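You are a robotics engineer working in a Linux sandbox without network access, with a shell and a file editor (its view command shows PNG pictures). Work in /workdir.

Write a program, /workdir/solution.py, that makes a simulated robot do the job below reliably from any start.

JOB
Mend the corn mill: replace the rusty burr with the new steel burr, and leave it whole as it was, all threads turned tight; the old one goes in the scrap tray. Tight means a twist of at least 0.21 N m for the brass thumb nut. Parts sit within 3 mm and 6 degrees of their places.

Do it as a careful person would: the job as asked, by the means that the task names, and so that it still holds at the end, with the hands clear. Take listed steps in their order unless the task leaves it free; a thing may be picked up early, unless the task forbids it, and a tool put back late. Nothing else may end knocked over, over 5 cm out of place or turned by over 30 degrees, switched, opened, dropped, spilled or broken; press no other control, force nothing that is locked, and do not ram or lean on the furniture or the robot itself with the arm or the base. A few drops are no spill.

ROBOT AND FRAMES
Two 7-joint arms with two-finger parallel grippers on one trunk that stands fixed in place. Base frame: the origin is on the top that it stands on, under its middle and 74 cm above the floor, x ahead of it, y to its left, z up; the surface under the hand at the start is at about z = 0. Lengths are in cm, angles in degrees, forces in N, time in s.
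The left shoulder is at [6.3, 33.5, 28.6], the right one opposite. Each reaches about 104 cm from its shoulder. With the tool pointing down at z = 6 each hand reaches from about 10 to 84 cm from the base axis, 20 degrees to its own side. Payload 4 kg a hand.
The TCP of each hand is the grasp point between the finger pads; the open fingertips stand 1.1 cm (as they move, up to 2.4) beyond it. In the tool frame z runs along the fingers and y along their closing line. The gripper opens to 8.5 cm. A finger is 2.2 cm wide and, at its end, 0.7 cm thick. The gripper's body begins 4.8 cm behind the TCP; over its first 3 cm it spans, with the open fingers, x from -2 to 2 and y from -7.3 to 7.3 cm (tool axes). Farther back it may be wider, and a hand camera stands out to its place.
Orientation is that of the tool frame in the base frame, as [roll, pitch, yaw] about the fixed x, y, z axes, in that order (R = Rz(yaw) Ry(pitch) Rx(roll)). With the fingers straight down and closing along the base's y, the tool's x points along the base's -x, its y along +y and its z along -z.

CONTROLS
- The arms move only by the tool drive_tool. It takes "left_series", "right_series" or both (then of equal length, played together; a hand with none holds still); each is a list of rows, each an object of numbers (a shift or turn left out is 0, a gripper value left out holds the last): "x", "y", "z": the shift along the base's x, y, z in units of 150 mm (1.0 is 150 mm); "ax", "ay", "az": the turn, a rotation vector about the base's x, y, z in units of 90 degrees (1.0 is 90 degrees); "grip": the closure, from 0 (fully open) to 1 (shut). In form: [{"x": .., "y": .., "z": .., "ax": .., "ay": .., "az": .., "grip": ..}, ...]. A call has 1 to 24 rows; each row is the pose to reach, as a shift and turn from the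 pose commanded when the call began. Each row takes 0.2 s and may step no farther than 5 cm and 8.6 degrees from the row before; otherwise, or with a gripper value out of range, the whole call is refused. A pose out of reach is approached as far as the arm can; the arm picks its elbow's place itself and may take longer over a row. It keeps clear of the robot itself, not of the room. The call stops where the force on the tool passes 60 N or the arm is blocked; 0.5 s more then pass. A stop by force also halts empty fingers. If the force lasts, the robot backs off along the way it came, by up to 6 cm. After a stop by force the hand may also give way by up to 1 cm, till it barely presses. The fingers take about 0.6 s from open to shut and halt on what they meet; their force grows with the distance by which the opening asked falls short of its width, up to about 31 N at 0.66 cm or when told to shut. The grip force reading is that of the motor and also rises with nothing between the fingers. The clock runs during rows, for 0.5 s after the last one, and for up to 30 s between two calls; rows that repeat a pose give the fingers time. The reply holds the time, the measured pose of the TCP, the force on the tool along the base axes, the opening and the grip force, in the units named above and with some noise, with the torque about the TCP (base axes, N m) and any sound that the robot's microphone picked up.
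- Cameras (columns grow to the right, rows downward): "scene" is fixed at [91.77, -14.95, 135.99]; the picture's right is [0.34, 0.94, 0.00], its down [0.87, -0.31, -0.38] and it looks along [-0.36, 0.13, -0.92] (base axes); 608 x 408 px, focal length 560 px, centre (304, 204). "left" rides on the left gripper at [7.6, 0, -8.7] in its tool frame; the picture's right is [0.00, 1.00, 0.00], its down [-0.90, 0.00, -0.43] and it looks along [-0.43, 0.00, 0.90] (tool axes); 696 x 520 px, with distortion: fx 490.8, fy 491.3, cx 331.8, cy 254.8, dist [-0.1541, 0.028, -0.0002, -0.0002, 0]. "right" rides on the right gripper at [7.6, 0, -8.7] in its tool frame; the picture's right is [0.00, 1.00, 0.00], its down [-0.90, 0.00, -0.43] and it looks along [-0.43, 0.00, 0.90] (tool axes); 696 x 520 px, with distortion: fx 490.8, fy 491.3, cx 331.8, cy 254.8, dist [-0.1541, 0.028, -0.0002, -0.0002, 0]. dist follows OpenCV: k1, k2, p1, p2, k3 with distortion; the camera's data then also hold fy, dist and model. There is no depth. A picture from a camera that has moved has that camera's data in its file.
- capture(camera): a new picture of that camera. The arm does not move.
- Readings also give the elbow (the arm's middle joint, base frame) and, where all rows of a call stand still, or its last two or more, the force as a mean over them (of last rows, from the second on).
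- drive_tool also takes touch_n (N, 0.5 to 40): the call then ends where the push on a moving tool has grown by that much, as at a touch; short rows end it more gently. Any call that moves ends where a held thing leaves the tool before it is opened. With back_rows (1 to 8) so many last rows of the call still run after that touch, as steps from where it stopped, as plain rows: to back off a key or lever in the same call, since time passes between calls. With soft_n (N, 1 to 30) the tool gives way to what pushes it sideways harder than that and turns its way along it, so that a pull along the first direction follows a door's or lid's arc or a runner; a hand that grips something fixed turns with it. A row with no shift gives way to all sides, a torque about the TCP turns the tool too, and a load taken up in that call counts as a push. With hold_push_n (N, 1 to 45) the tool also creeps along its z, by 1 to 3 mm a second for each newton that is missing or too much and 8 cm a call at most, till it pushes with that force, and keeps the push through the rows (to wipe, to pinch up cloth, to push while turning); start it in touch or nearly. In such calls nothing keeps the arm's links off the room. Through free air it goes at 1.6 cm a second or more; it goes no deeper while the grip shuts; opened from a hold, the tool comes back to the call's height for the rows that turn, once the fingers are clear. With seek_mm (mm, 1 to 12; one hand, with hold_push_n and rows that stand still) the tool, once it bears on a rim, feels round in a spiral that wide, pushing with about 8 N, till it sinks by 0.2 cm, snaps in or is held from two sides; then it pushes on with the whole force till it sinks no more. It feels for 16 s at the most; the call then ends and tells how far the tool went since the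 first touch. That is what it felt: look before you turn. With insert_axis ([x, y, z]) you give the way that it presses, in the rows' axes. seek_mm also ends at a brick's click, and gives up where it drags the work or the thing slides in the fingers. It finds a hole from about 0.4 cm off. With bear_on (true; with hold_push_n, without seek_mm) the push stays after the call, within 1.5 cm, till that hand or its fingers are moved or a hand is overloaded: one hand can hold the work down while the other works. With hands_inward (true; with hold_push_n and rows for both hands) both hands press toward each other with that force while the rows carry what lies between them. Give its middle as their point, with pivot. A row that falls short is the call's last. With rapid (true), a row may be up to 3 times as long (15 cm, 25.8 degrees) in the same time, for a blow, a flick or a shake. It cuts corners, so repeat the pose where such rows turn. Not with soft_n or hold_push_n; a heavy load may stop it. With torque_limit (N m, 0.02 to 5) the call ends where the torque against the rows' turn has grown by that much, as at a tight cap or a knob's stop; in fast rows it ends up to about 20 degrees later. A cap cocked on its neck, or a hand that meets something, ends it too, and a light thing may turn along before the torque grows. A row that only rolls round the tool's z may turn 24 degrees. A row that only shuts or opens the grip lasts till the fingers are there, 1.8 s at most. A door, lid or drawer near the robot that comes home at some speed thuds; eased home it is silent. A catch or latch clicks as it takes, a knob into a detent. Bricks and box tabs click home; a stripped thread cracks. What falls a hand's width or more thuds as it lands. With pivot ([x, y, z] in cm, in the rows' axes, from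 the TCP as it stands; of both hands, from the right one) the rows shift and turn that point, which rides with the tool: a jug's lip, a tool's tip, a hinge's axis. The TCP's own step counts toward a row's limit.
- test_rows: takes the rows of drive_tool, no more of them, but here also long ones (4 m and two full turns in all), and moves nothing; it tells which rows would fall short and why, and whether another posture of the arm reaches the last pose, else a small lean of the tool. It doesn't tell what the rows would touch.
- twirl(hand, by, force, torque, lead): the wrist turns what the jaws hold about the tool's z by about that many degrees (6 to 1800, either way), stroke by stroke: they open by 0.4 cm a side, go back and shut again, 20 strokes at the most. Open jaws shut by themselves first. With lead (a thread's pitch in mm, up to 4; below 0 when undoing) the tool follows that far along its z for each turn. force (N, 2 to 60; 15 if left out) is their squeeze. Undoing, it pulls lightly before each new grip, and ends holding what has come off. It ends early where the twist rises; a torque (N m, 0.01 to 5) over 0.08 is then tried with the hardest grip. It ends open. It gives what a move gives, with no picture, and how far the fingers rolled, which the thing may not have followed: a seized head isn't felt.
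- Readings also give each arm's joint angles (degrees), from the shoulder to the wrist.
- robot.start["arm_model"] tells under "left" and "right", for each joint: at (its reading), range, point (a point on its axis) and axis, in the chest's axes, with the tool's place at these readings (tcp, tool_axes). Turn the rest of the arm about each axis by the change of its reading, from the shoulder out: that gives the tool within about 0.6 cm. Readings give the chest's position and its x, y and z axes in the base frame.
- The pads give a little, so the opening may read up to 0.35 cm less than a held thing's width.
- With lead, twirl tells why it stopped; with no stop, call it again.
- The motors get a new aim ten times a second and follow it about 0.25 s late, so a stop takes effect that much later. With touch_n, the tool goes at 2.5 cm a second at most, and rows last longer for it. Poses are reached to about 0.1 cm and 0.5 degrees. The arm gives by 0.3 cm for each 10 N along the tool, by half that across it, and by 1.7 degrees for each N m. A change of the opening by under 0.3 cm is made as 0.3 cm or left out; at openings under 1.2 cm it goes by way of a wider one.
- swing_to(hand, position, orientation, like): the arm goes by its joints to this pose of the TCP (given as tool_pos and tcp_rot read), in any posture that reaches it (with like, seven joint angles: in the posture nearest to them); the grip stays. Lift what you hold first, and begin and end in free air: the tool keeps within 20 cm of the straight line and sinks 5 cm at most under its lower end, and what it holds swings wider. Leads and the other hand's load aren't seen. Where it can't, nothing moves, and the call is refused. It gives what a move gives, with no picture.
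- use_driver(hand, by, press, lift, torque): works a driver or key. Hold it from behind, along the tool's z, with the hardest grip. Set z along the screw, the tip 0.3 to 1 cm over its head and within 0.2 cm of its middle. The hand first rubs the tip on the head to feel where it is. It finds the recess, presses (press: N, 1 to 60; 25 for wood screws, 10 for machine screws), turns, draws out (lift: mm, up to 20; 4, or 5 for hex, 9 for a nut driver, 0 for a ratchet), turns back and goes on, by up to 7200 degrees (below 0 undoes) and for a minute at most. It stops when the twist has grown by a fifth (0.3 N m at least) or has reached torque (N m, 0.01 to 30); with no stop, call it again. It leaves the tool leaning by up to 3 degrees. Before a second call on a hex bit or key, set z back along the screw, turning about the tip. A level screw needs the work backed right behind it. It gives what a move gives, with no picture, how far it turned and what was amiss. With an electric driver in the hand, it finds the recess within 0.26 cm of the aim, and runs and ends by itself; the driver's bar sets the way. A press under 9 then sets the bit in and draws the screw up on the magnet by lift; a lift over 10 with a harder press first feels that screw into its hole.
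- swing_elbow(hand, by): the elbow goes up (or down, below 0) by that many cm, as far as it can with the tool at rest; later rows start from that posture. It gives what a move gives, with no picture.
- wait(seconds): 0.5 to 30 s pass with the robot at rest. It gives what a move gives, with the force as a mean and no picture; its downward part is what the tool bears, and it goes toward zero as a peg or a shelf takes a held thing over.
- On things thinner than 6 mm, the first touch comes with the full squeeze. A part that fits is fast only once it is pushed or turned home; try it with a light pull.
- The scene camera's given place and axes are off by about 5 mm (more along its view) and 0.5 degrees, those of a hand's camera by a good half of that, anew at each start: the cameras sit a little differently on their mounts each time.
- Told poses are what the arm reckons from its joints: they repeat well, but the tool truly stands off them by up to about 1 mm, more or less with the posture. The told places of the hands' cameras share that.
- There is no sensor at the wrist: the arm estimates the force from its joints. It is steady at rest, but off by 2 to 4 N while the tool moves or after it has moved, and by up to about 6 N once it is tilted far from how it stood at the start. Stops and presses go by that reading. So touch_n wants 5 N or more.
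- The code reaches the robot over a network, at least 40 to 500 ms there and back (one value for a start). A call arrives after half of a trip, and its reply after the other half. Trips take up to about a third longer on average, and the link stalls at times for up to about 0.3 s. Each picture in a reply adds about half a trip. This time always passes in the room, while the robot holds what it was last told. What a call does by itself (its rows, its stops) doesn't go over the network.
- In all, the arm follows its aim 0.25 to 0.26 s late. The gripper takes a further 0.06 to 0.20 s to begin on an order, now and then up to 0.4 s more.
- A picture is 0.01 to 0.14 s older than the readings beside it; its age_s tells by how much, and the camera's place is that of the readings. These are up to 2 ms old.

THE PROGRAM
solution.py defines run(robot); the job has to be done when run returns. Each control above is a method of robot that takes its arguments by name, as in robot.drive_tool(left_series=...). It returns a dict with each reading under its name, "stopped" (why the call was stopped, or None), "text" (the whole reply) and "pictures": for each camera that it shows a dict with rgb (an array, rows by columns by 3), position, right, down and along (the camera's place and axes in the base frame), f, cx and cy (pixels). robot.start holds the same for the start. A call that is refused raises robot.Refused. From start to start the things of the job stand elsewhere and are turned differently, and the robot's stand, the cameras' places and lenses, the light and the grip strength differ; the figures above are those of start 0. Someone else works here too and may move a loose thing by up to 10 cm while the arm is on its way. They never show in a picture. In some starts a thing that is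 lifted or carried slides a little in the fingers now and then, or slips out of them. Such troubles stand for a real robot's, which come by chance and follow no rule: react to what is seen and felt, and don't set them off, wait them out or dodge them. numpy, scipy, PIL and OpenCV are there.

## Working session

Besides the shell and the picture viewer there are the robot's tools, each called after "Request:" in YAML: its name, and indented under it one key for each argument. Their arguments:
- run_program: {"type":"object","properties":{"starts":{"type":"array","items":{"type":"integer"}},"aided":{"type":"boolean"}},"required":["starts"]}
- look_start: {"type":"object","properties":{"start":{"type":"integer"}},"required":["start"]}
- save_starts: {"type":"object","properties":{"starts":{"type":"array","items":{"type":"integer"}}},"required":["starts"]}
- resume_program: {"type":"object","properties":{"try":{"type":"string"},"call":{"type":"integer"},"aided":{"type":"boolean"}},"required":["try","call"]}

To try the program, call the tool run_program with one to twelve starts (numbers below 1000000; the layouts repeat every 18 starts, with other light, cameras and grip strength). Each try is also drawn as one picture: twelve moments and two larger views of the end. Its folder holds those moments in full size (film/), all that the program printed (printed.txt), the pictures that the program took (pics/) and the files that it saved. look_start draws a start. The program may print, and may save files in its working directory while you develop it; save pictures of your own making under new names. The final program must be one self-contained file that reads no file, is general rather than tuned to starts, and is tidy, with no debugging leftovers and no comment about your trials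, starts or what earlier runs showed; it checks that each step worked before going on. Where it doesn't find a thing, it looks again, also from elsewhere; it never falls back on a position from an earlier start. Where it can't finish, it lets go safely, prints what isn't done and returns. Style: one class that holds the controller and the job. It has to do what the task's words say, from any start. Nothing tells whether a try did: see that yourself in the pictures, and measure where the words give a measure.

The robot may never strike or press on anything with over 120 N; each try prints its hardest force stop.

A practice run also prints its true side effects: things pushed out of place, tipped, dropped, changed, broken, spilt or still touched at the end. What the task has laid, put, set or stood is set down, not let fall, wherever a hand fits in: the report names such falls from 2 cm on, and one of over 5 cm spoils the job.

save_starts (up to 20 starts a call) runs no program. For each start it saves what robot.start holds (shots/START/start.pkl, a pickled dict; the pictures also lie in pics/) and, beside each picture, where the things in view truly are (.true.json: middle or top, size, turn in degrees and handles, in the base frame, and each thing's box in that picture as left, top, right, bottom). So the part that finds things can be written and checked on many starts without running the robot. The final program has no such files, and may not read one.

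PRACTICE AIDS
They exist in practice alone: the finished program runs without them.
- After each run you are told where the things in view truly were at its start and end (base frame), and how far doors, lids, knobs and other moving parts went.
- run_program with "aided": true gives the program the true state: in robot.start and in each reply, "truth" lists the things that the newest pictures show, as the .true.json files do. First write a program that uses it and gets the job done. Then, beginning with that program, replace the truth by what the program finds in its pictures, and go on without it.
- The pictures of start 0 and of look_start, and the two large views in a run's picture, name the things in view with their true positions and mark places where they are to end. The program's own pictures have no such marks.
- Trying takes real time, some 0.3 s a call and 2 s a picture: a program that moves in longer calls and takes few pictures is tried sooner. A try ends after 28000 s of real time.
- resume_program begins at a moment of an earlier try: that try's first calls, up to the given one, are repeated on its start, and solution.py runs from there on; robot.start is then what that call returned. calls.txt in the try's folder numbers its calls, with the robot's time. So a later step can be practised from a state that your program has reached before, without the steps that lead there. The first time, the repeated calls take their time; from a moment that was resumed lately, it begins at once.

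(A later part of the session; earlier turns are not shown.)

```bash
cd /workdir; cat src/a_vision.py
```

```text
"""Mend the corn mill: take it apart, change the burr, and build it up again.

Lengths are in cm and angles in degrees. A part's origin is the middle of its bore at its underside.
A tool pose is [x, y, z, azimuth, lean, roll]: the azimuth is the bearing of the camera's side of the
hand, and a lean tips the fingers toward that bearing.
"""
from types import SimpleNamespace

import cv2
import numpy as np
from scipy.spatial.transform import Rotation

UP = np.array([0.0, 0.0, 1.0])
WOOD, STEEL, IRON, BRASS, RED, RUST, PAPER, HIDDEN = (1 << k for k in range(8))


# ---------------------------------------------------------------- geometry

def unit(azimuth):
    return np.array([np.cos(np.radians(azimuth)), np.sin(np.radians(azimuth)), 0.0])


def bearing(v):
    return np.degrees(np.arctan2(v[1], v[0]))


def wrap(angle, period=360.0):
    return (angle + period / 2) % period - period / 2


def turn(vector):
    return Rotation.from_rotvec(vector, degrees=True).as_matrix()


def placing(p, yaw=0.0):
    """An upright thing's place."""
    return SimpleNamespace(p=np.array(p, float), R=turn(yaw * UP), yaw=yaw, tilt=0.0)


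def spread_out(points, at):
    """Points of a thing in the base frame; further columns are kept."""
    points = np.array(points, float)
    points[:, :3] = points[:, :3] @ at.R.T + at.p
    return points


# ---------------------------------------------------------------- what the things look like
# An edge sample is [point, tangent, side it is seen from]; a patch is [point, colours, wanted or not].

def ring(radius, z, count=30, x=0.0, under_wall=False):
    return np.array([[*(radius * unit(a) + [x, 0, z]), *unit(a + 90), *(unit(a) if under_wall else UP)]
                     for a in np.arange(count) * 360 / count])


def line(a, b, count, side=UP):
    a, b = np.array(a, float), np.array(b, float)
    return np.array([[*(a + (b - a) * (k + 0.5) / count), *((b - a) / np.linalg.norm(b - a)), *side]
                     for k in range(count)])


def repeated(edges, times, first=0.0):
    return np.vstack([(edges.reshape(-1, 3) @ turn((first + k * 360 / times) * UP).T).reshape(-1, 9)
                      for k in range(times)])


def shifted(samples, x=0.0, y=0.0, z=0.0):
    return samples + np.pad([x, y, z], (0, samples.shape[1] - 3))


def hexagon(flats, z, count):
    return repeated(line((flats / 2, -flats / 4.2, z), (flats / 2, flats / 4.2, z), count), 6)


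def stripe(start, end, width, z, count, y=0.0):
    return np.vstack([line((start, y + s, z), (end, y + s, z), count) for s in (-width / 2, width / 2)])


def oblong(x, y, z, corner):
    return repeated(np.vstack([line((x, corner - y, z), (x, y - corner, z), 12),
                               line((corner - x, y, z), (x - corner, y, z), 12)]), 2)


def patches(samples, colours, wanted=True):
    return np.array([[*s[:3], colours, wanted] for s in samples])


def shape(edges, colours, size, period):
    return SimpleNamespace(edges=np.vstack(edges), patches=np.vstack(colours), size=size, period=period)


def burr_shape(colour, face):
    return shape([ring(2.8, 2.2, 48), hexagon(1.68, 2.2, 6), repeated(stripe(1.5, 2.5, 0.14, 2.2, 2, 0.4), 18)],
                 [patches(ring(1.25, 2.2, 6), face), patches(ring(2.25, 2.2, 18), face),
                  patches(ring(3.9, 0.0, 12), colour, False)], 2.8, 60)


NUT_EDGES = [ring(1.35, 1.8), ring(0.42, 1.8), ring(1.49, 0.7, under_wall=True)]
ARM_EDGES = [stripe(1.8, 8.5, 1.54, 0.73, 14), ring(0.91, 5.24, 14, x=10)]
SPOKE_EDGES = [stripe(1.4, 3.5, 0.4, 3.42, 6), line((3.6, -0.15, 3.42), (3.6, 0.15, 3.42), 3),
               *(line((1.8, 0.2 * s, 2.85), (3.2, 0.2 * s, 2.85), 4, (0, s, 0)) for s in (-1, 1))]
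FUNNEL_EDGES = [ring(6.19, 5.85), ring(6.19, 5.28, under_wall=True), ring(5.78, 5.85), ring(3.33, 3.05),
                repeated(np.vstack(SPOKE_EDGES), 3, 30)]
PLATE_EDGES = [oblong(7.47, 5.98, 0.68, 0.6)] + [shifted(hexagon(1.17, 1.36, 1), x, y)
                                                  for x in (-6.2, 6.2) for y in (-4.7, 4.7)]
LEAFLET_LEAN = np.array([0.0, 13.5, 26.5])
SHAPES = {
    'nut': shape(NUT_EDGES, [patches(ring(0.9, 1.8, 8), BRASS), patches(ring(1.3, 1.2, 8), BRASS),
                             patches(ring(0.15, 1.8, 3), WOOD, False), patches(ring(2.5, 0.6, 10), BRASS, False)], 1.5, 0),
    'crank': shape([ring(1.4, 1.6), ring(1.4, 0.0, under_wall=True), hexagon(1.06, 1.6, 5), *ARM_EDGES],
                   [patches(ring(1.0, 1.6, 8), IRON), patches(stripe(2, 8, 0.8, 0.7, 5), IRON),
                    patches(stripe(2.5, 8, 3.2, 0.7, 4), IRON, False),
                    patches(ring(0.6, 4.5, 4, x=10), WOOD | RUST)], 6.0, 360),
    'hopper': shape([*FUNNEL_EDGES, ring(1.3, 7.7, 24), ring(0.74, 7.7, 24)],
                    [patches(ring(4.4, 4.3, 12), STEEL), patches(ring(5.6, 5.6, 16), STEEL),
                     patches(ring(7.2, 5.5, 16), STEEL, False)], 4.0, 120),
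    'steel burr': burr_shape(STEEL, STEEL | IRON),
    'rusty burr': burr_shape(RUST, RUST),
    'tray': shape([oblong(6.43, 5.48, 2.35, 1.2)],
                  [patches(oblong(5.3, 4.3, 1.0, 0)[::2], STEEL | RUST), patches(ring(2.5, 0.4, 6), STEEL | RUST),
                   patches(oblong(7.6, 6.6, 1.5, 0)[::2], STEEL, False)], 6.0, 180),
    'bare mill': shape([*PLATE_EDGES, ring(4.59, 6.9), ring(3.98, 6.9), ring(0.3, 17.4, 16)],
                       [patches(ring(4.3, 6.9, 12), RED), patches(stripe(-7, 7, 7, 0.8, 2), RED)], 6.0, 180),
    'mill': shape([*PLATE_EDGES, shifted(np.vstack(FUNNEL_EDGES), z=6.2), shifted(np.vstack(ARM_EDGES), z=14),
                   shifted(np.vstack(NUT_EDGES), z=15.6)],
                  [patches(ring(5.2, 11.3, 16), STEEL), patches(ring(0.9, 17.4, 6), BRASS),
                   patches(stripe(2.5, 8.5, 0.6, 14.7, 4), IRON), patches(oblong(6.8, 5.3, 0.8, 1.5)[::4], RED),
                   patches(oblong(9.5, 8, 0, 0)[::6], RED, False)], 6.0, 360),
    'leaflet': shape([line((-21, 0, 0), (21, 0, 0), 24), line((-21, 13.5, 26.5), (21, 13.5, 26.5), 12)]
                     + [line((x, 0, 0), (x, 13.5, 26.5), 16) for x in (-21, 21)],
                     [patches(line((-21, 0, 0), (21, 0, 0), 10)[:, :3] + k * LEAFLET_LEAN, colours, wanted)
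                      for k, colours, wanted in ((0.03, PAPER, True), (0.3, WOOD, False), (0.55, PAPER, True),
                                                 (0.95, PAPER, True))]
                     + [patches(line((x, 0, 0), (x, 13.5, 26.5), 6), PAPER, abs(x) < 21) for x in (-23, -20, 20, 23)]
                     + [patches(line((-21, -1.5, 0), (21, -1.5, 0), 12), WOOD)], 15.0, 360),
}


# ---------------------------------------------------------------- pictures

def colour_labels(image):
    """Colour flags for each pixel, with the colour cast taken out by the table's wood."""
    logs = np.log(image + 4)
    redness, yellowness, light = logs[..., 0] - logs[..., 1], logs[..., 1] - logs[..., 2], image.max(axis=2)
    woody = (abs(redness - 0.18) < 0.11) & (abs(yellowness - 0.36) < 0.13) & (light > 90)
    if woody.mean() > 0.05:
        redness, yellowness = redness + 0.17 - np.median(redness[woody]), yellowness + 0.33 - np.median(yellowness[woody])
    glare = (image[..., :2].min(axis=2) > 205) & (redness < 0.09)
    wood = (abs(redness - 0.19) < 0.12) & (abs(yellowness - 0.37) < 0.15) & (light > 55)
    return (WOOD * wood
            + STEEL * ((redness < 0.08) & (redness + yellowness < 0.17) & (light > 55))
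            + IRON * ((redness < 0.12) & (yellowness < 0.16) & (light < 110))
            + BRASS * ((yellowness > 0.6) | (yellowness - redness > 0.4) | glare)
            + RED * ((redness > 0.36) & (yellowness < 0.2))
            + RUST * ((redness > 0.3) & (abs(yellowness - 0.38) < 0.22))
            + PAPER * ((abs(redness - 0.03) < 0.08) & (abs(yellowness - 0.1) < 0.11) & (light > 95))).astype(np.uint8)


def view_of(picture):
    """A picture with its camera, its colour flags and its grain (the edges' direction, as a doubled angle)."""
    image = cv2.GaussianBlur(np.asarray(picture['rgb'], np.float32), (0, 0), 0.7)
    gx, gy = (cv2.Sobel(image, -1, k, 1 - k, scale=1 / 8) for k in (1, 0))
    xx, yy, xy = (cv2.GaussianBlur((a * b).sum(axis=2), (0, 0), 0.8) for a, b in ((gx, gx), (gy, gy), (gx, gy)))
    labels = colour_labels(image)
    bare = cv2.erode(labels & WOOD, np.ones((5, 5), np.uint8))
    axes = np.array([picture['right'], picture['down'], picture['along']]).T
    return SimpleNamespace(
        image=image, labels=labels, grain=np.dstack([yy - xx, -2 * xy]) * ((1 - bare) / (xx + yy + 60))[..., None],
        p=np.array(picture['position'], float), R=Rotation.from_matrix(axes).as_matrix(),
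        focal=np.array([picture['f'], picture.get('fy', picture['f'])]), centre=np.array([picture['cx'], picture['cy']]),
        dist=np.array(picture.get('dist', np.zeros(5)), float))


def remounted(view, change):
    """The view with its camera shifted and turned in its own axes."""
    return SimpleNamespace(**dict(vars(view), p=view.p + view.R @ change[:3], R=view.R @ turn(change[3:])))


def project(view, points):
    c = (points - view.p) @ view.R
    x, y = (c[..., k] / np.maximum(c[..., 2], 1e-3) for k in (0, 1))
    r = np.minimum(x * x + y * y, 1.5)
    k1, k2, p1, p2, k3 = view.dist
    g = 1 + r * (k1 + r * (k2 + r * k3))
    return np.stack([x * g + 2 * p1 * x * y + p2 * (r + 2 * x * x),
                     y * g + p1 * (r + 2 * y * y) + 2 * p2 * x * y], axis=-1) * view.focal + view.centre


def hide_fingers(view, hand, opening):
    """Flag the pixels that the hand's own fingers cover."""
    y, tip = opening / 2, 2.35 - 1.2 * (opening / 8.5) ** 2.5
    for side in (-1, 1):
        for solid in ([(y, tip), (y + 0.9, tip), (y + 1.7, tip - 1.9), (y, tip - 3.8), (y + 1.7, tip - 3.8)],
                      [(y + 0.1, tip - 3.2), (y + 2.4, tip - 3.2), (7.3, -5.0), (y * 0.8, -5.5)]):
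            corners = spread_out([(x, side * a, b) for a, b in solid for x in (-1.1, 1.2)], hand)
            hull = cv2.convexHull(np.round(project(view, corners)).astype(np.int32))
            cv2.fillConvexPoly(view.labels, hull, HIDDEN)


def labels_at(view, uv):
    height, width = view.labels.shape
    u, v = np.round(uv[..., 0]).astype(int), np.round(uv[..., 1]).astype(int)
    inside = (u > 1) & (u < width - 2) & (v > 1) & (v < height - 2)
    return np.where(inside, view.labels[v * inside, u * inside], HIDDEN)


def read_at(layer, uv):
    return cv2.remap(layer, np.clip(uv, -9, 9999).astype(np.float32), None, cv2.INTER_LINEAR)


def edges_in(view, edges, p, R):
    """Pixels, directions and visibility of a thing's edge samples, for one place or a stack of places."""
    points, tangents, sides = (edges[:, k:k + 3] @ np.swapaxes(R, -1, -2) for k in (0, 3, 6))
    points = points + p[..., None, :]
    uv = project(view, points)
    along = project(view, points + 0.02 * tangents) - uv
    sight = view.p - points
    seen = ((sight * sides).sum(axis=-1) > 0.15 * np.linalg.norm(sight, axis=-1)) & (labels_at(view, uv) != HIDDEN)
    return uv, along / (np.linalg.norm(along, axis=-1, keepdims=True) + 1e-12), seen


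def along_grain(grain, along):
    return grain[..., 0] * (along[..., 0] ** 2 - along[..., 1] ** 2) + grain[..., 1] * 2 * along[..., 0] * along[..., 1]


def colour_score(views, thing, p, R):
    """How well the colours agree at a stack of places; both the thing and its surroundings have to."""
    points = thing.patches[:, :3] @ np.swapaxes(R, -1, -2) + p[:, None]
    labels = np.array([labels_at(view, project(view, points)) for view in views])
    seen, wanted = labels != HIDDEN, thing.patches[:, 4] > 0
    agree = (((labels & thing.patches[:, 3].astype(int)) > 0) == wanted) & seen
    score = agree[..., wanted].sum(axis=(0, 2)) / np.maximum(seen[..., wanted].sum(axis=(0, 2)), 0.5 * wanted.sum())
    return score * (1 - (seen & ~agree)[..., ~wanted].sum(axis=(0, 2)) / (seen[..., ~wanted].sum(axis=(0, 2)) + 4))


def edge_score(views, thing, p, R, blur):
    """How well the edges agree at a stack of places, with the pictures' edges smeared by blur cm."""
    total, count = 0.0, 0
    for view in views:
        pixels = max(0.5, blur * view.focal[0] / np.linalg.norm(p[0] - view.p))
        uv, along, seen = edges_in(view, thing.edges, p, R)
        grain = read_at(cv2.GaussianBlur(view.grain, (0, 0), pixels), uv)
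        total += (along_grain(grain, along) * seen).sum(axis=1) * (1 + pixels / 3)
        count += seen.sum(axis=1)
    return total / np.maximum(count, 0.4 * len(thing.edges))


def nearest_edges(view, edges, p, R, reach):
    """For each edge sample the picture's nearest edge within reach pixels: place, normal, weight, visibility."""
    uv, along, seen = edges_in(view, edges, p, R)
    normal = along[:, ::-1] * [1, -1]
    steps = np.arange(-reach - 1, reach + 1.01, 0.5)
    across = uv[:, None] + steps[:, None] * normal[:, None]
    profile = sum(read_at(view.image, across + k * along[:, None]) for k in (-1.5, 0, 1.5)) / 3
    slope = np.linalg.norm(profile[:, 2:] - profile[:, :-2], axis=2)
    before, here, after, steps = slope[:, :-2], slope[:, 1:-1], slope[:, 2:], steps[2:-2]
    grain = read_at(view.grain, across[:, 2:-2])
    parallel = along_grain(grain, along[:, None]) > 0.8 * np.linalg.norm(grain, axis=2)
    weight = ((here >= before) & (here > after) & parallel) * here ** 2 / (here ** 2 + 25)
    best = np.arange(len(uv)), np.argmax(weight * np.exp(-(steps / reach) ** 2), axis=1)
    fraction = np.clip(0.25 * (before - after)[best] / np.minimum((before - 2 * here + after)[best], -1e-6), -0.3, 0.3)
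    return uv + (steps[best[1]] + fraction)[:, None] * normal, normal, weight[best] * seen, seen


def displaced(guess, x, azimuth):
    """Places reached from a guess by shifts and turns, given along and across a bearing."""
    axes = turn(azimuth * UP)
    return guess.p + x[..., :3] @ axes.T, turn(x[..., 3:6] @ axes.T) @ guess.R


def refine(views, thing, guess, doubt, azimuth=0.0, first=np.zeros(6), mount_doubt=np.zeros(6), reaches=(5, 3, 2, 2)):
    """Fit a thing's place (and the camera's mount) to the pictures' edges; a doubt of 0 fixes that freedom."""
    doubt, x = np.array([*doubt, *mount_doubt], float), np.array([*first, *np.zeros(6)])
    free = np.flatnonzero(doubt)

    def state(x):
        return [remounted(view, x[6:]) for view in views], *displaced(guess, x, azimuth)

    def misses(x):
        cameras, p, R = state(x)
        points = thing.edges[:, :3] @ R.T + p
        return np.concatenate([((project(c, points) - m[0]) * m[1]).sum(axis=1) for c, m in zip(cameras, matches)])

    for reach in reaches:
        cameras, p, R = state(x)
        matches = [nearest_edges(camera, thing.edges, p, R, reach) for camera in cameras]
        weight, seen = (np.concatenate([m[k] for m in matches]) for k in (2, 3))
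        miss, step = misses(x), np.zeros(len(free))
        slope = np.array([misses(x + 0.001 * doubt[k] * np.eye(12)[k]) - miss for k in free]).T * 1000
        for _ in range(4):
            trust = 0.3 * weight / (1 + ((miss + slope @ step) / (0.4 * reach)) ** 2) ** 2
            step = -np.linalg.solve(slope.T @ (trust[:, None] * slope) + np.eye(len(free)),
                                    slope.T @ (trust * miss) + x[free] / doubt[free])
        x[free] += step * doubt[free]
    cameras, p, R = state(x)
    return SimpleNamespace(p=p, R=R, yaw=bearing(R[:, 0]), tilt=np.degrees(np.arccos(min(R[2, 2], 1))), x=x,
                           edges=(weight / (1 + (misses(x) / 1.2) ** 4)).sum() / max(seen.sum(), 0.4 * len(thing.edges)),
                           colours=colour_score(cameras, thing, p[None], R[None])[0])


def search(views, thing, guess, bounds, azimuth=0.0):
    """The best place of a thing within bounds of a guess: by colour first, then by ever sharper edges."""
    random = np.random.default_rng(0)
    bounds = np.array([*bounds[:5], min(bounds[5], thing.period / 2)], float)
    scale = np.array([1, 1, 1] + [57.3 / thing.size] * 3)
    step = min(bounds[0] / 2, max(0.6, thing.size / 7))
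    count = int(np.clip(np.prod(np.maximum(1.5 * bounds / scale / step, 1)), 1000, 60000))
    x = random.uniform(-1, 1, (count, 6)) * bounds * (np.arange(count) > 0)[:, None]
    x = x[np.argsort(-colour_score(views, thing, *displaced(guess, x, azimuth)))[:1000], None]
    for keep in (64, 32, 16, 10, 6, 4, 3, 3):
        p, R = displaced(guess, x.reshape(-1, 6), azimuth)
        score = (colour_score(views, thing, p, R) + edge_score(views, thing, p, R, 0.6 * step)).reshape(len(x), -1)
        order = np.argsort(-score.max(axis=1))[:keep]
        parents = x[order, score.argmax(axis=1)[order]]
        noise = random.normal(size=(keep, 640 // keep, 6)) * np.minimum(step * scale, bounds / 2)
        noise[:, 0] = 0
        x, step = np.clip(parents[:, None] + noise, -bounds, bounds), 0.65 * step
    fits = [refine(views, thing, guess, bounds / 2, azimuth, first, reaches=(8, 5, 3, 2, 2)) for first in parents]
    best = max(fits, key=merit)
    spun = np.array([[*best.x[:5], yaw] for yaw in np.arange(-bounds[5], bounds[5] + 1)])
    first = spun[np.argmax(edge_score(views, thing, *displaced(guess, spun, azimuth), 0.03))]
    return max(best, refine(views, thing, guess, bounds / 2, azimuth, first), key=merit)


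def merit(fit):
    return fit.edges + 0.3 * fit.colours
```

```bash
cd /workdir; sed -n 1,420p src/b_job.py
```

```text
def plausible(fit):
    return fit.edges > 0.38 and fit.colours > 0.4


# ---------------------------------------------------------------- the hand, the parts and the room they need
# A post is [x, y, top, radius]; a ball is [x, y, z, radius].

SIDES = {'left': 1, 'right': -1}
SPINDLE_TOP, THREAD_START, LEAD = 17.4, 16.3, 0.125
TRAY_FLOOR, PLATE_TOP = 0.4, 0.7
TWISTS = (0.35, 0.35, 0.35, 0.31, 0.31, 0.27, 0.27)     # N m; the lower ones are for fingers that slip
CRANK_DRAG = 2.0                                        # how far the nut takes the crank round with it
ROBOT_POSTS = np.array([[6, 33, 99, 7], [6, -33, 99, 9], [-1, 0, 99, 4], [2, 0, 15, 7]], float)     # for the left arm
BURR_POSTS = [(0, 0, 2.2, 2.8)]
POSTS = {
    'nut': [(0, 0, 1.8, 1.6)],
    'crank': [(0, 0, 1.6, 1.4), *((x, 0, 1, 1) for x in (2.5, 4.2, 6, 7.7)), (10, 0, 5.4, 1.4)],
    'hopper': [(0, 0, 5.85, 6.2), (0, 0, 7.7, 1.4)],
    'steel burr': BURR_POSTS,
    'rusty burr': BURR_POSTS,
    'tray': [(x, y, 2.5, 2.7) for x in (-4.3, -1.4, 1.4, 4.3) for y in (-3.3, 0, 3.3)],
    'mill': [(0, 0, 7, 5), (0, 0, SPINDLE_TOP, 0.8), (0, -6, 5, 2.2), (0, -8, 4.2, 2),
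             *((x, y, 1.3, 1.9) for x in np.linspace(-5.9, 5.9, 6) for y in np.linspace(-4.4, 4.4, 5))],
    'leaflet': [(x, y + 1.5, min(26.5, 2 * y + 4), 1.8) for x in np.arange(-20, 21, 2.5) for y in np.arange(0, 17, 2.5)],
}


def part(seat, width, opening, height, sides, back=0.0, lean=0.0, spin=0.0):
    """A part's seat on the spindle, and its grasp: the TCP's height over its underside and distance behind
    its bore, the azimuths at which the pads lie flat on it, and how far it may spin in them."""
    return SimpleNamespace(seat=seat, width=width, opening=opening, height=height, sides=np.array(sides, float),
                           back=back, lean=lean, spin=spin)


# The spindle stands far above a seated burr, so the hand takes that from aslant.
BURR = part(6.2, 5.55, 6.6, 3.05, range(10, 360, 20), back=0.4, lean=33, spin=9)
BURR_FROM_ABOVE = part(6.2, 5.55, 6.6, 2.4, range(10, 360, 20), spin=9)
PARTS = {
    'nut': part(15.6, 3.0, 4.3, 2.9, range(0, 360, 15)),
    'crank': part(14.0, 1.6, 3.2, 2.5, [180], back=2.8, spin=5),
    'hopper': part(6.2, 2.45, 4.0, 7.8, [a + b for a in range(0, 360, 60) for b in (-7.5, 7.5)], spin=20),
    'steel burr': BURR,
    'rusty burr': BURR,
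}


def pose_of(p, azimuth, lean=0.0):
    return np.array([*p, azimuth, lean, 0.0])


def raised(pose, height, spin=0.0):
    return pose + [0, 0, height, spin, 0, 0]


def tool_axes(pose):
    return Rotation.from_euler('xyz', [180 + pose[5], -pose[4], pose[3]], degrees=True).as_matrix()


def hand_at(pose):
    return SimpleNamespace(p=pose[:3], R=tool_axes(pose))


def grasp_of(grip, at, azimuth):
    return pose_of(at.p - grip.back * unit(azimuth) + grip.height * UP, azimuth, grip.lean)


def grasps(grip, at):
    return [grasp_of(grip, at, azimuth) for azimuth in at.yaw + grip.sides]


def in_steps(start, stops, step=4.5, spin=8.0):
    """Poses from a start through some stops, at most a step and a spin apart."""
    poses = []
    for stop in stops:
        size = max(np.linalg.norm((stop - start)[:3]) / step, np.linalg.norm((stop - start)[3:]) / spin)
        poses += list(np.linspace(start, stop, int(np.ceil(size - 0.001)) + 1)[1:])
        start = stop
    return poses or [start]


def hand_balls(opening):
    y = opening / 2
    finger = np.array([(0, y + 0.2, 1.0, 1.1), (0, y + 0.7, -0.6, 1.4), (0, y + 1.6, -2.6, 1.8), (0, y / 2 + 3.4, -5.5, 2),
                       (0, 3, -7, 2.3), (6, 2.4, -15.3, 2.7)])
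    return np.vstack([finger, finger * [1, -1, 1, 1], (0, 0, -7, 2.3), (0, 0, -12, 4.2), (-4.3, 0, -10, 2.8),
                      (8.1, 0, -9.8, 2.7), (0, 0, -18, 4.8), (0, 0, -24, 4.8), (0, 0, -31, 5.5)])


def beside(points, posts):
    """The level distance of each point from each post."""
    return np.hypot(points[..., None, 0] - posts[:, 0], points[..., None, 1] - posts[:, 1]) - posts[:, 3]


def clearance(balls, posts):
    aside, above = beside(balls, posts), balls[:, None, 2] - posts[:, 2]
    distance = np.where((aside > 0) & (above > 0), np.hypot(aside, above), np.maximum(aside, above))
    return (distance - balls[:, None, 3]).min()


def excess(value, scale):
    return (np.maximum(value, 0) / scale) ** 2


def strain(shoulder, pose):
    """How awkward a pose is for an arm with its elbow up: cramped, stretched, or the wrist near a limit or straight."""
    fingers = tool_axes(pose)[:, 2]
    wrist = pose[:3] - 31 * fingers - shoulder
    reach, out = np.linalg.norm(wrist), unit(bearing(wrist))
    pitch = np.arcsin(wrist[2] / reach) - np.arccos(np.clip((reach ** 2 + 31.4 ** 2 - 42.1 ** 2) / (62.8 * reach), -1, 1))
    bend = np.degrees(np.arccos(np.clip(fingers @ (out * np.cos(pitch) + UP * np.sin(pitch)), -1, 1)))
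    backward = np.degrees(np.arcsin(np.clip(fingers @ (UP * np.cos(pitch) - out * np.sin(pitch)), -1, 1)))
    return (excess(33 - reach, 3) + excess(reach - 64, 4) + excess(bend - 90, 10) + excess(28 - bend, 6)
            + excess(backward + 10, 10) + excess(abs(pose[3] - bearing(wrist)) - 110, 40))


class MillMender:
    """The controller and the job. A step that goes wrong raises RuntimeError and is tried again."""

    def __init__(self, robot):
        self.robot, self.reply = robot, robot.start
        self.hand = self.shoulder = self.aim = None
        self.mount = np.zeros(6)            # the hand camera's offset from its told place
        self.first_sight = None             # the view in which the mill was found, and its place in that view
        self.at, self.mislaid = {}, set()   # where things stand, and which have to be looked for first
        self.spots = {}                     # where parts are laid aside
        self.held = self.hold = None        # the held part's name, and its place in the tool frame
        self.table = None                   # a map of the distance to the end of the bare top
        self.stroke = None                  # the azimuths between which the hand can turn over the spindle
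        self.run_down = 0.0                 # how far the nut has been turned on

    # ------------------------------------------------------------ moving

    def call(self, control, **arguments):
        reply = getattr(self.robot, control)(**arguments)
        if 't' in reply:
            self.reply = reply
        return reply

    def read(self, name):
        return self.reply[f'{self.hand}_{name}']

    def measured(self):
        roll, pitch, yaw = self.read('tcp_rot')
        return np.array([*self.read('tool_pos'), self.aim[3] + wrap(yaw - self.aim[3]), -pitch, wrap(roll - 180)])

    def outward(self, p):
        return bearing(p[:3] - self.shoulder)

    def series(self, poses, opening=None):
        """The rows that lead from the aim through some poses."""
        rows, last = [], np.zeros(3)
        grip = {} if opening is None else {'grip': float(np.clip(1 - opening / 8.53, 0, 1))}
        for pose in poses:
            spin = Rotation.from_matrix(tool_axes(pose) @ tool_axes(self.aim).T).as_rotvec(degrees=True)
            long_way = spin * (1 - 360 / max(np.linalg.norm(spin), 1e-9))
            last = spin if np.linalg.norm(spin - last) < np.linalg.norm(long_way - last) else long_way
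            values = np.r_[(pose - self.aim)[:3] / 15, last / 90].round(7).tolist()
            rows.append(dict(zip(('x', 'y', 'z', 'ax', 'ay', 'az'), values), **grip))
        return {f'{self.hand}_series': rows}

    def move(self, *stops, step=4.5, spin=8.0, opening=None, **feel):
        """Move through some stops. Returns False at a touch that was felt for; any other halt is a trouble."""
        poses = in_steps(self.aim, stops, step, spin)
        while poses:
            count = min(24, len(poses))
            while count > 1 and abs(poses[count - 1][3] - self.aim[3]) > 110 and np.any(poses[count - 1][4:] != self.aim[4:]):
                count -= 1
            stopped = self.call('drive_tool', **self.series(poses[:count], opening), **feel)['stopped']
            self.aim, poses = poses[count - 1], poses[count:]
            off = self.measured() - self.aim
            short = np.linalg.norm(off[:3]) > 0.7 or np.linalg.norm(off[3:]) > 5
            if stopped or short:
                self.aim = self.measured()
            self.check_hold()
            if (stopped or short) and not feel:
                raise RuntimeError(stopped or 'the arm fell short')
            if stopped or short:
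                return False
        return True

    def jaws(self, opening):
        self.call('drive_tool', **self.series([self.aim], opening))
        return self.read('gripper_width')

    def reachable(self, stops):
        poses = in_steps(self.aim, stops, 200, 60)
        return len(poses) <= 24 and f'{self.hand} hand would fall short' not in self.call('test_rows', **self.series(poses))

    def use(self, hand):
        """Work with one hand, lifted clear; the other waits high up at its own side."""
        shifts = {}
        for name, side in SIDES.items():
            p = np.array(self.reply[f'{name}_tool_pos'])
            shifts[name] = max(46 - p[2], 0) * UP if name == hand else [36, 46 * side, 52] - p
        count = int(max(map(np.linalg.norm, shifts.values())) / 4.8) + 1
        self.call('drive_tool', **{f'{name}_series': [dict(zip('xyz', (shift * (k + 1) / count / 15).tolist()))
                                                      for k in range(count)] for name, shift in shifts.items()})
        self.hand, self.shoulder = hand, np.array([6.3, 33.5 * SIDES[hand], 28.6])
        self.take_bearings()

    def take_bearings(self):
        """Aim where the hand is, with its azimuth counted from the arm's outward direction."""
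        self.aim = pose_of(self.shoulder, self.outward(np.array(self.read('tool_pos'))))
        self.aim = self.measured()

    def swing_over(self, p):
        """Swing into a plain posture, with the camera looking straight down on a place."""
        azimuth = float(self.outward(p))
        self.call('swing_to', hand=self.hand, position=[float(p[0]), float(p[1]), 46.0], orientation=[180, -25, azimuth],
                  like=[-SIDES[self.hand] * azimuth, 15, 0, 80, 0, 70, 0])
        self.take_bearings()
        self.check_hold()

    def regroup(self):
        """Rise clear of everything and swing over the middle of the work."""
        mill = self.at['mill']
        if self.aim[2] < 40:
            nearer = np.array([*(0.75 * self.aim[:2] + 0.25 * mill.p[:2]), 41, *self.aim[3:]])
            self.move(*self.route([nearer], self.read('gripper_width')))
        self.swing_over(mill.p + 8 * unit(mill.yaw))

    # ------------------------------------------------------------ planning

    def posts(self, site=None):
        """What stands in the way, leaving out the things at the site that is being worked on."""
        things = [spread_out(POSTS[name], at) for name, at in self.at.items()
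                  if site is None or np.linalg.norm((at.p - site)[:2]) > 1.5]
        return np.vstack([ROBOT_POSTS * [1, SIDES[self.hand], 1, 1], *things])

    def route(self, stops, opening):
        """A way through some stops that arches over whatever stands in between."""
        body, posts = hand_balls(opening), self.posts()
        posts = posts[posts[:, 2] < 40]
        if self.held:
            body = np.vstack([body, spread_out([(x, y, r, r) for x, y, _, r in POSTS[self.held]], self.hold)])
        way, corners = [self.aim], [0]
        for stop in stops:
            way += in_steps(way[-1], [stop], 1.5)
            corners.append(len(way) - 1)
        way = np.array(way)
        for pose in way:
            balls = spread_out(body, hand_at(pose))
            room = balls[:, 3:] + 1.3
            pose[2] += np.where(beside(balls, posts) < room, posts[:, 2] + room - balls[:, 2:3], 0).max(initial=0)
        peaks = [0]
        while peaks[-1] < len(way) - 1:
            rises = way[peaks[-1] + 1:, 2] - way[peaks[-1], 2]
            slopes = rises / np.arange(1, len(rises) + 1)
            peaks.append(peaks[-1] + 1 + np.flatnonzero(slopes > slopes.max() - 1e-6)[-1])
        way[:, 2] = np.interp(np.arange(len(way)), peaks, way[peaks, 2])
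        way = [self.aim, *way[sorted({*peaks, *corners})], stops[-1]]
        return [a for a, b in zip(way[1:-1], way) if np.abs(a - b).max() > 0.05 and np.abs(a - way[-1]).max() > 0.05] + way[-1:]

    def way_over(self, pose, height, opening):
        """The easiest way to a height over a pose from which the arm can go down to it, or None."""
        end = raised(pose, height)
        halfway = (self.aim + end) / 2 * [1, 1, 1, 1, 0, 0]
        over_mill = pose_of(self.at['mill'].p + 30 * UP, halfway[3])
        ways = [self.route(stops, opening) for stops in ([end], [halfway, end], [over_mill, end])]
        ways.sort(key=lambda way: sum(1 + min(strain(self.shoulder, a), 20) for a in in_steps(self.aim, way)))
        if self.held:
            # Going straight up and down leaves only the clear top under a part.
            top = max(stop[2] for stop in ways[0])
            ways.insert(0, [*(raised(stop, top - stop[2]) for stop in (self.aim, *ways[0])), end])
        return next((way for way in ways if self.reachable(way + [pose])), None)

    def ranked(self, poses, opening, posts):
        """Costs and poses, the easiest and roomiest first, wound either way round; those that don't fit are left out."""
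        body, rated = hand_balls(opening), []
        for pose in poses:
            room, out = clearance(spread_out(body, hand_at(pose)), posts), self.outward(pose)
            for azimuth in out + wrap(pose[3] - out) + np.array([0, -360, 360]):
                wound = raised(pose, 0, azimuth - pose[3])
                if room > -0.7 and abs(azimuth - out) < 200 and abs(azimuth - self.aim[3]) < 350:
                    cost = strain(self.shoulder, wound) + strain(self.shoulder, raised(wound, 8)) + excess(2 - room, 0.6)
                    rated.append((cost, wound))
        return sorted(rated, key=lambda entry: entry[0] + abs(entry[1][3] - self.aim[3]) / 150)

    def travel(self, poses, height=0.0, site=None, opening=None):
        """Go to a height over the handiest of some poses, and return that pose."""
        width = opening or self.read('gripper_width')
        if abs(self.read('joint angles')[4]) > 105:
            self.regroup()
        elif self.read('elbow')[2] < 42:
            self.call('swing_elbow', hand=self.hand, by=8)
        for first_try in (True, False):
            for _, pose in self.ranked(poses, width, self.posts(site))[:10]:
                way = self.way_over(pose, height, width)
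                if way:
                    self.move(*way, opening=opening)
                    return pose
            if first_try:
                self.regroup()
        raise RuntimeError('the arm finds no way there')

    def map_table(self, views):
        """Map the top round the mill, a cell to a cm: how far it is from each cell to where no wood was seen."""
        cells = np.dstack([*np.meshgrid(np.arange(-45, 46), np.arange(-45, 46)), np.zeros((91, 91))]) + self.at['mill'].p
        wood = np.any([labels_at(view, project(view, cells)) & WOOD for view in views], axis=0).astype(np.uint8)
        wood = cv2.morphologyEx(cv2.medianBlur(wood, 3), cv2.MORPH_CLOSE, np.ones((4, 4), np.uint8), borderValue=0)
        self.table = SimpleNamespace(cells=cells, room=cv2.distanceTransform(wood, cv2.DIST_L2, 5))

    def choose_spot(self, name):
        """A place on the bare top near the mill, with room to set a part down and to take it up again."""
        mill, grip, cells = self.at['mill'], PARTS[name], self.table.cells
        posts = np.vstack([self.posts()] + [spread_out(POSTS[other], at) for other, at in self.spots.items()])
        room = np.minimum(self.table.room, beside(cells, posts).min(axis=2)).astype(np.float32)
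        places, options = cells[::2, ::2].reshape(-1, 3), []
        reach = np.linalg.norm((places - self.shoulder)[:, :2], axis=1)
        from_other_arm = np.linalg.norm((places - self.shoulder * [1, -1, 1])[:, :2], axis=1)
        effort = (np.linalg.norm(places - mill.p, axis=1) / 10 + excess(33 - reach, 3) + excess(reach - 64, 3)
                  + excess(21 - from_other_arm, 2))
        if 'steel burr' in self.at and name != 'steel burr':
            effort += excess(9 + POSTS[name][0][3] - np.linalg.norm(places - self.at['steel burr'].p, axis=1), 4)
        for spin in range(-150, 181, 30) if name == 'crank' else [0]:
            feet = spread_out(POSTS[name], placing((0, 0, 0), mill.yaw + spin))
            free = (read_at(room, (places[:, None] + feet[:, :3] - cells[0, 0])[..., :2]) - feet[:, 3]).min(axis=1)
            costs = effort + excess(4.5 - free, 1.6) + abs(spin) / 150
            options += [(costs[k], placing(places[k], mill.yaw + spin)) for k in np.argsort(costs)[:60] if free[k] > 1.2]
        options = [(cost + best[0], at, best[1]) for cost, at in options
                   for best in self.ranked(grasps(grip, at)[::1 if name == 'crank' else 2], grip.opening + 1, posts)[:1]]
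        options.sort(key=lambda option: option[0])
        while options:
            _, at, pose = options[0]
            if self.way_over(pose, 7, grip.opening):
                self.spots[name] = at
                return
            options = [other for other in options if np.linalg.norm((other[2] - pose) * [1, 1, 0, 0.1, 0, 0]) > 4]
        raise RuntimeError(f'there is no room for the {name}')

    # ------------------------------------------------------------ looking

    def look(self):
        view = remounted(view_of(self.call('capture', camera=self.hand)['pictures'][self.hand]), self.mount)
        hide_fingers(view, hand_at(self.measured()), self.read('gripper_width'))
        return view

    def look_at_scene(self):
        return view_of(self.call('capture', camera='scene')['pictures']['scene'])

    def look_down_on(self, p, side=0.0):
        """Look at a place from above and to one side, or else from wherever the arm can get to."""
        def poses(spins):
            at_place = [pose_of(p, self.outward(p) + side + spin, lean) for spin in spins for lean in (5, 20, 35)]
            return [pose - np.pad(29 * tool_axes(pose)[:, 2], (0, 3)) for pose in at_place]

        if not self.works(self.travel, poses((0, -30, 30))):
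            self.works(self.travel, poses(range(60, 301, 30)))
        return self.look()

    def on_spindle(self, at):
        return at.p[2] > 5 and np.linalg.norm((at.p - self.at['mill'].p)[:2]) < 1

    def within(self, name, p, half_size):
        return name in self.at and np.all(abs((p - self.at[name].p) @ self.at[name].R)[:2] < half_size)

    def floor_under(self, p):
        return TRAY_FLOOR if self.within('tray', p, (5, 4)) else PLATE_TOP if self.within('mill', p, (7.5, 6)) else 0.0

    def sight(self, name, view, guess, reach):
        """Look for a thing within reach of a guess, along the spindle or over the top, and note where it is."""
        thing = SHAPES[name]
        if self.on_spindle(guess):
            droop = 14 if name == 'crank' else 5
            fit = search([view], thing, guess, [0.2, 0.2, reach, 1, droop, 25 * reach], guess.yaw)
            seat = PARTS[name].seat
            p = self.at['mill'].p + (seat if fit.p[2] < seat + 0.25 else fit.p[2]) * UP
        else:
            fit = search([view], thing, guess, [reach, reach, 0, 0, 0, 180])
            floor = self.floor_under(fit.p) if name in PARTS else 0.0
            if floor != guess.p[2]:
                fit = search([view], thing, placing([*fit.p[:2], floor], fit.yaw), [1, 1, 0, 0, 0, 180])
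            p = fit.p
        if plausible(fit):
            self.at[name] = placing(p, fit.yaw)
            self.mislaid.discard(name)
        return plausible(fit)

    def where(self, name):
        """Where a thing is. A mislaid one is looked for where it was last, from several sides, and then all round."""
        if name in self.at and name not in self.mislaid:
            return self.at[name]
        mill = self.at['mill']
        last = self.at.pop(name, None) or placing(mill.p + 15 * unit(mill.yaw))
        guesses = [(placing(last.p * [1, 1, 0]), 25)]
        if name in PARTS and np.linalg.norm((last.p - mill.p)[:2]) < 4:
            length = SPINDLE_TOP - PARTS[name].seat + 1
            guesses.insert(0, (placing(mill.p + (SPINDLE_TOP + 0.5 - length / 2) * UP, last.yaw), length / 2))
        outlooks = [(last.p * [1, 1, 0.5], side, guesses) for side in (0, 90, -90)]
        outlooks += [(p, 0, [(placing(p), 25)]) for p in (mill.p + 22 * unit(mill.yaw + a) for a in (0, 60, 180, 120))]
        try:
            for p, side, near in outlooks:
                view = self.look_down_on(p, side)
                if any(self.sight(name, view, *guess) for guess in near):
                    return self.at[name]
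                if side and self.sight(name, self.look_at_scene(), mill, 50):
                    return self.at[name]
            raise RuntimeError(f'the {name} is nowhere to be seen')
        finally:
            self.at.setdefault(name, last)

    def confirm(self, name, leeway):
        """Look again at a thing. It is a trouble if it is gone, or has moved by more than the leeway."""
        before = self.at[name]
        if not self.sight(name, self.look(), before, 0.8 if self.on_spindle(before) else 11):
            self.mislaid.add(name)
            raise RuntimeError(f'the {name} is not where it was')
        at = self.at[name]
        spin = wrap(at.yaw - before.yaw, SHAPES[name].period) if SHAPES[name].period else 0.0
        self.at[name] = placing(at.p, before.yaw + spin)
        if np.linalg.norm(at.p - before.p) > leeway or abs(spin) > 15 * leeway:
            raise RuntimeError(f'the {name} has moved')
        return self.at[name]

    # ------------------------------------------------------------ handling

    def held_at(self):
        hand = hand_at(self.measured())
```

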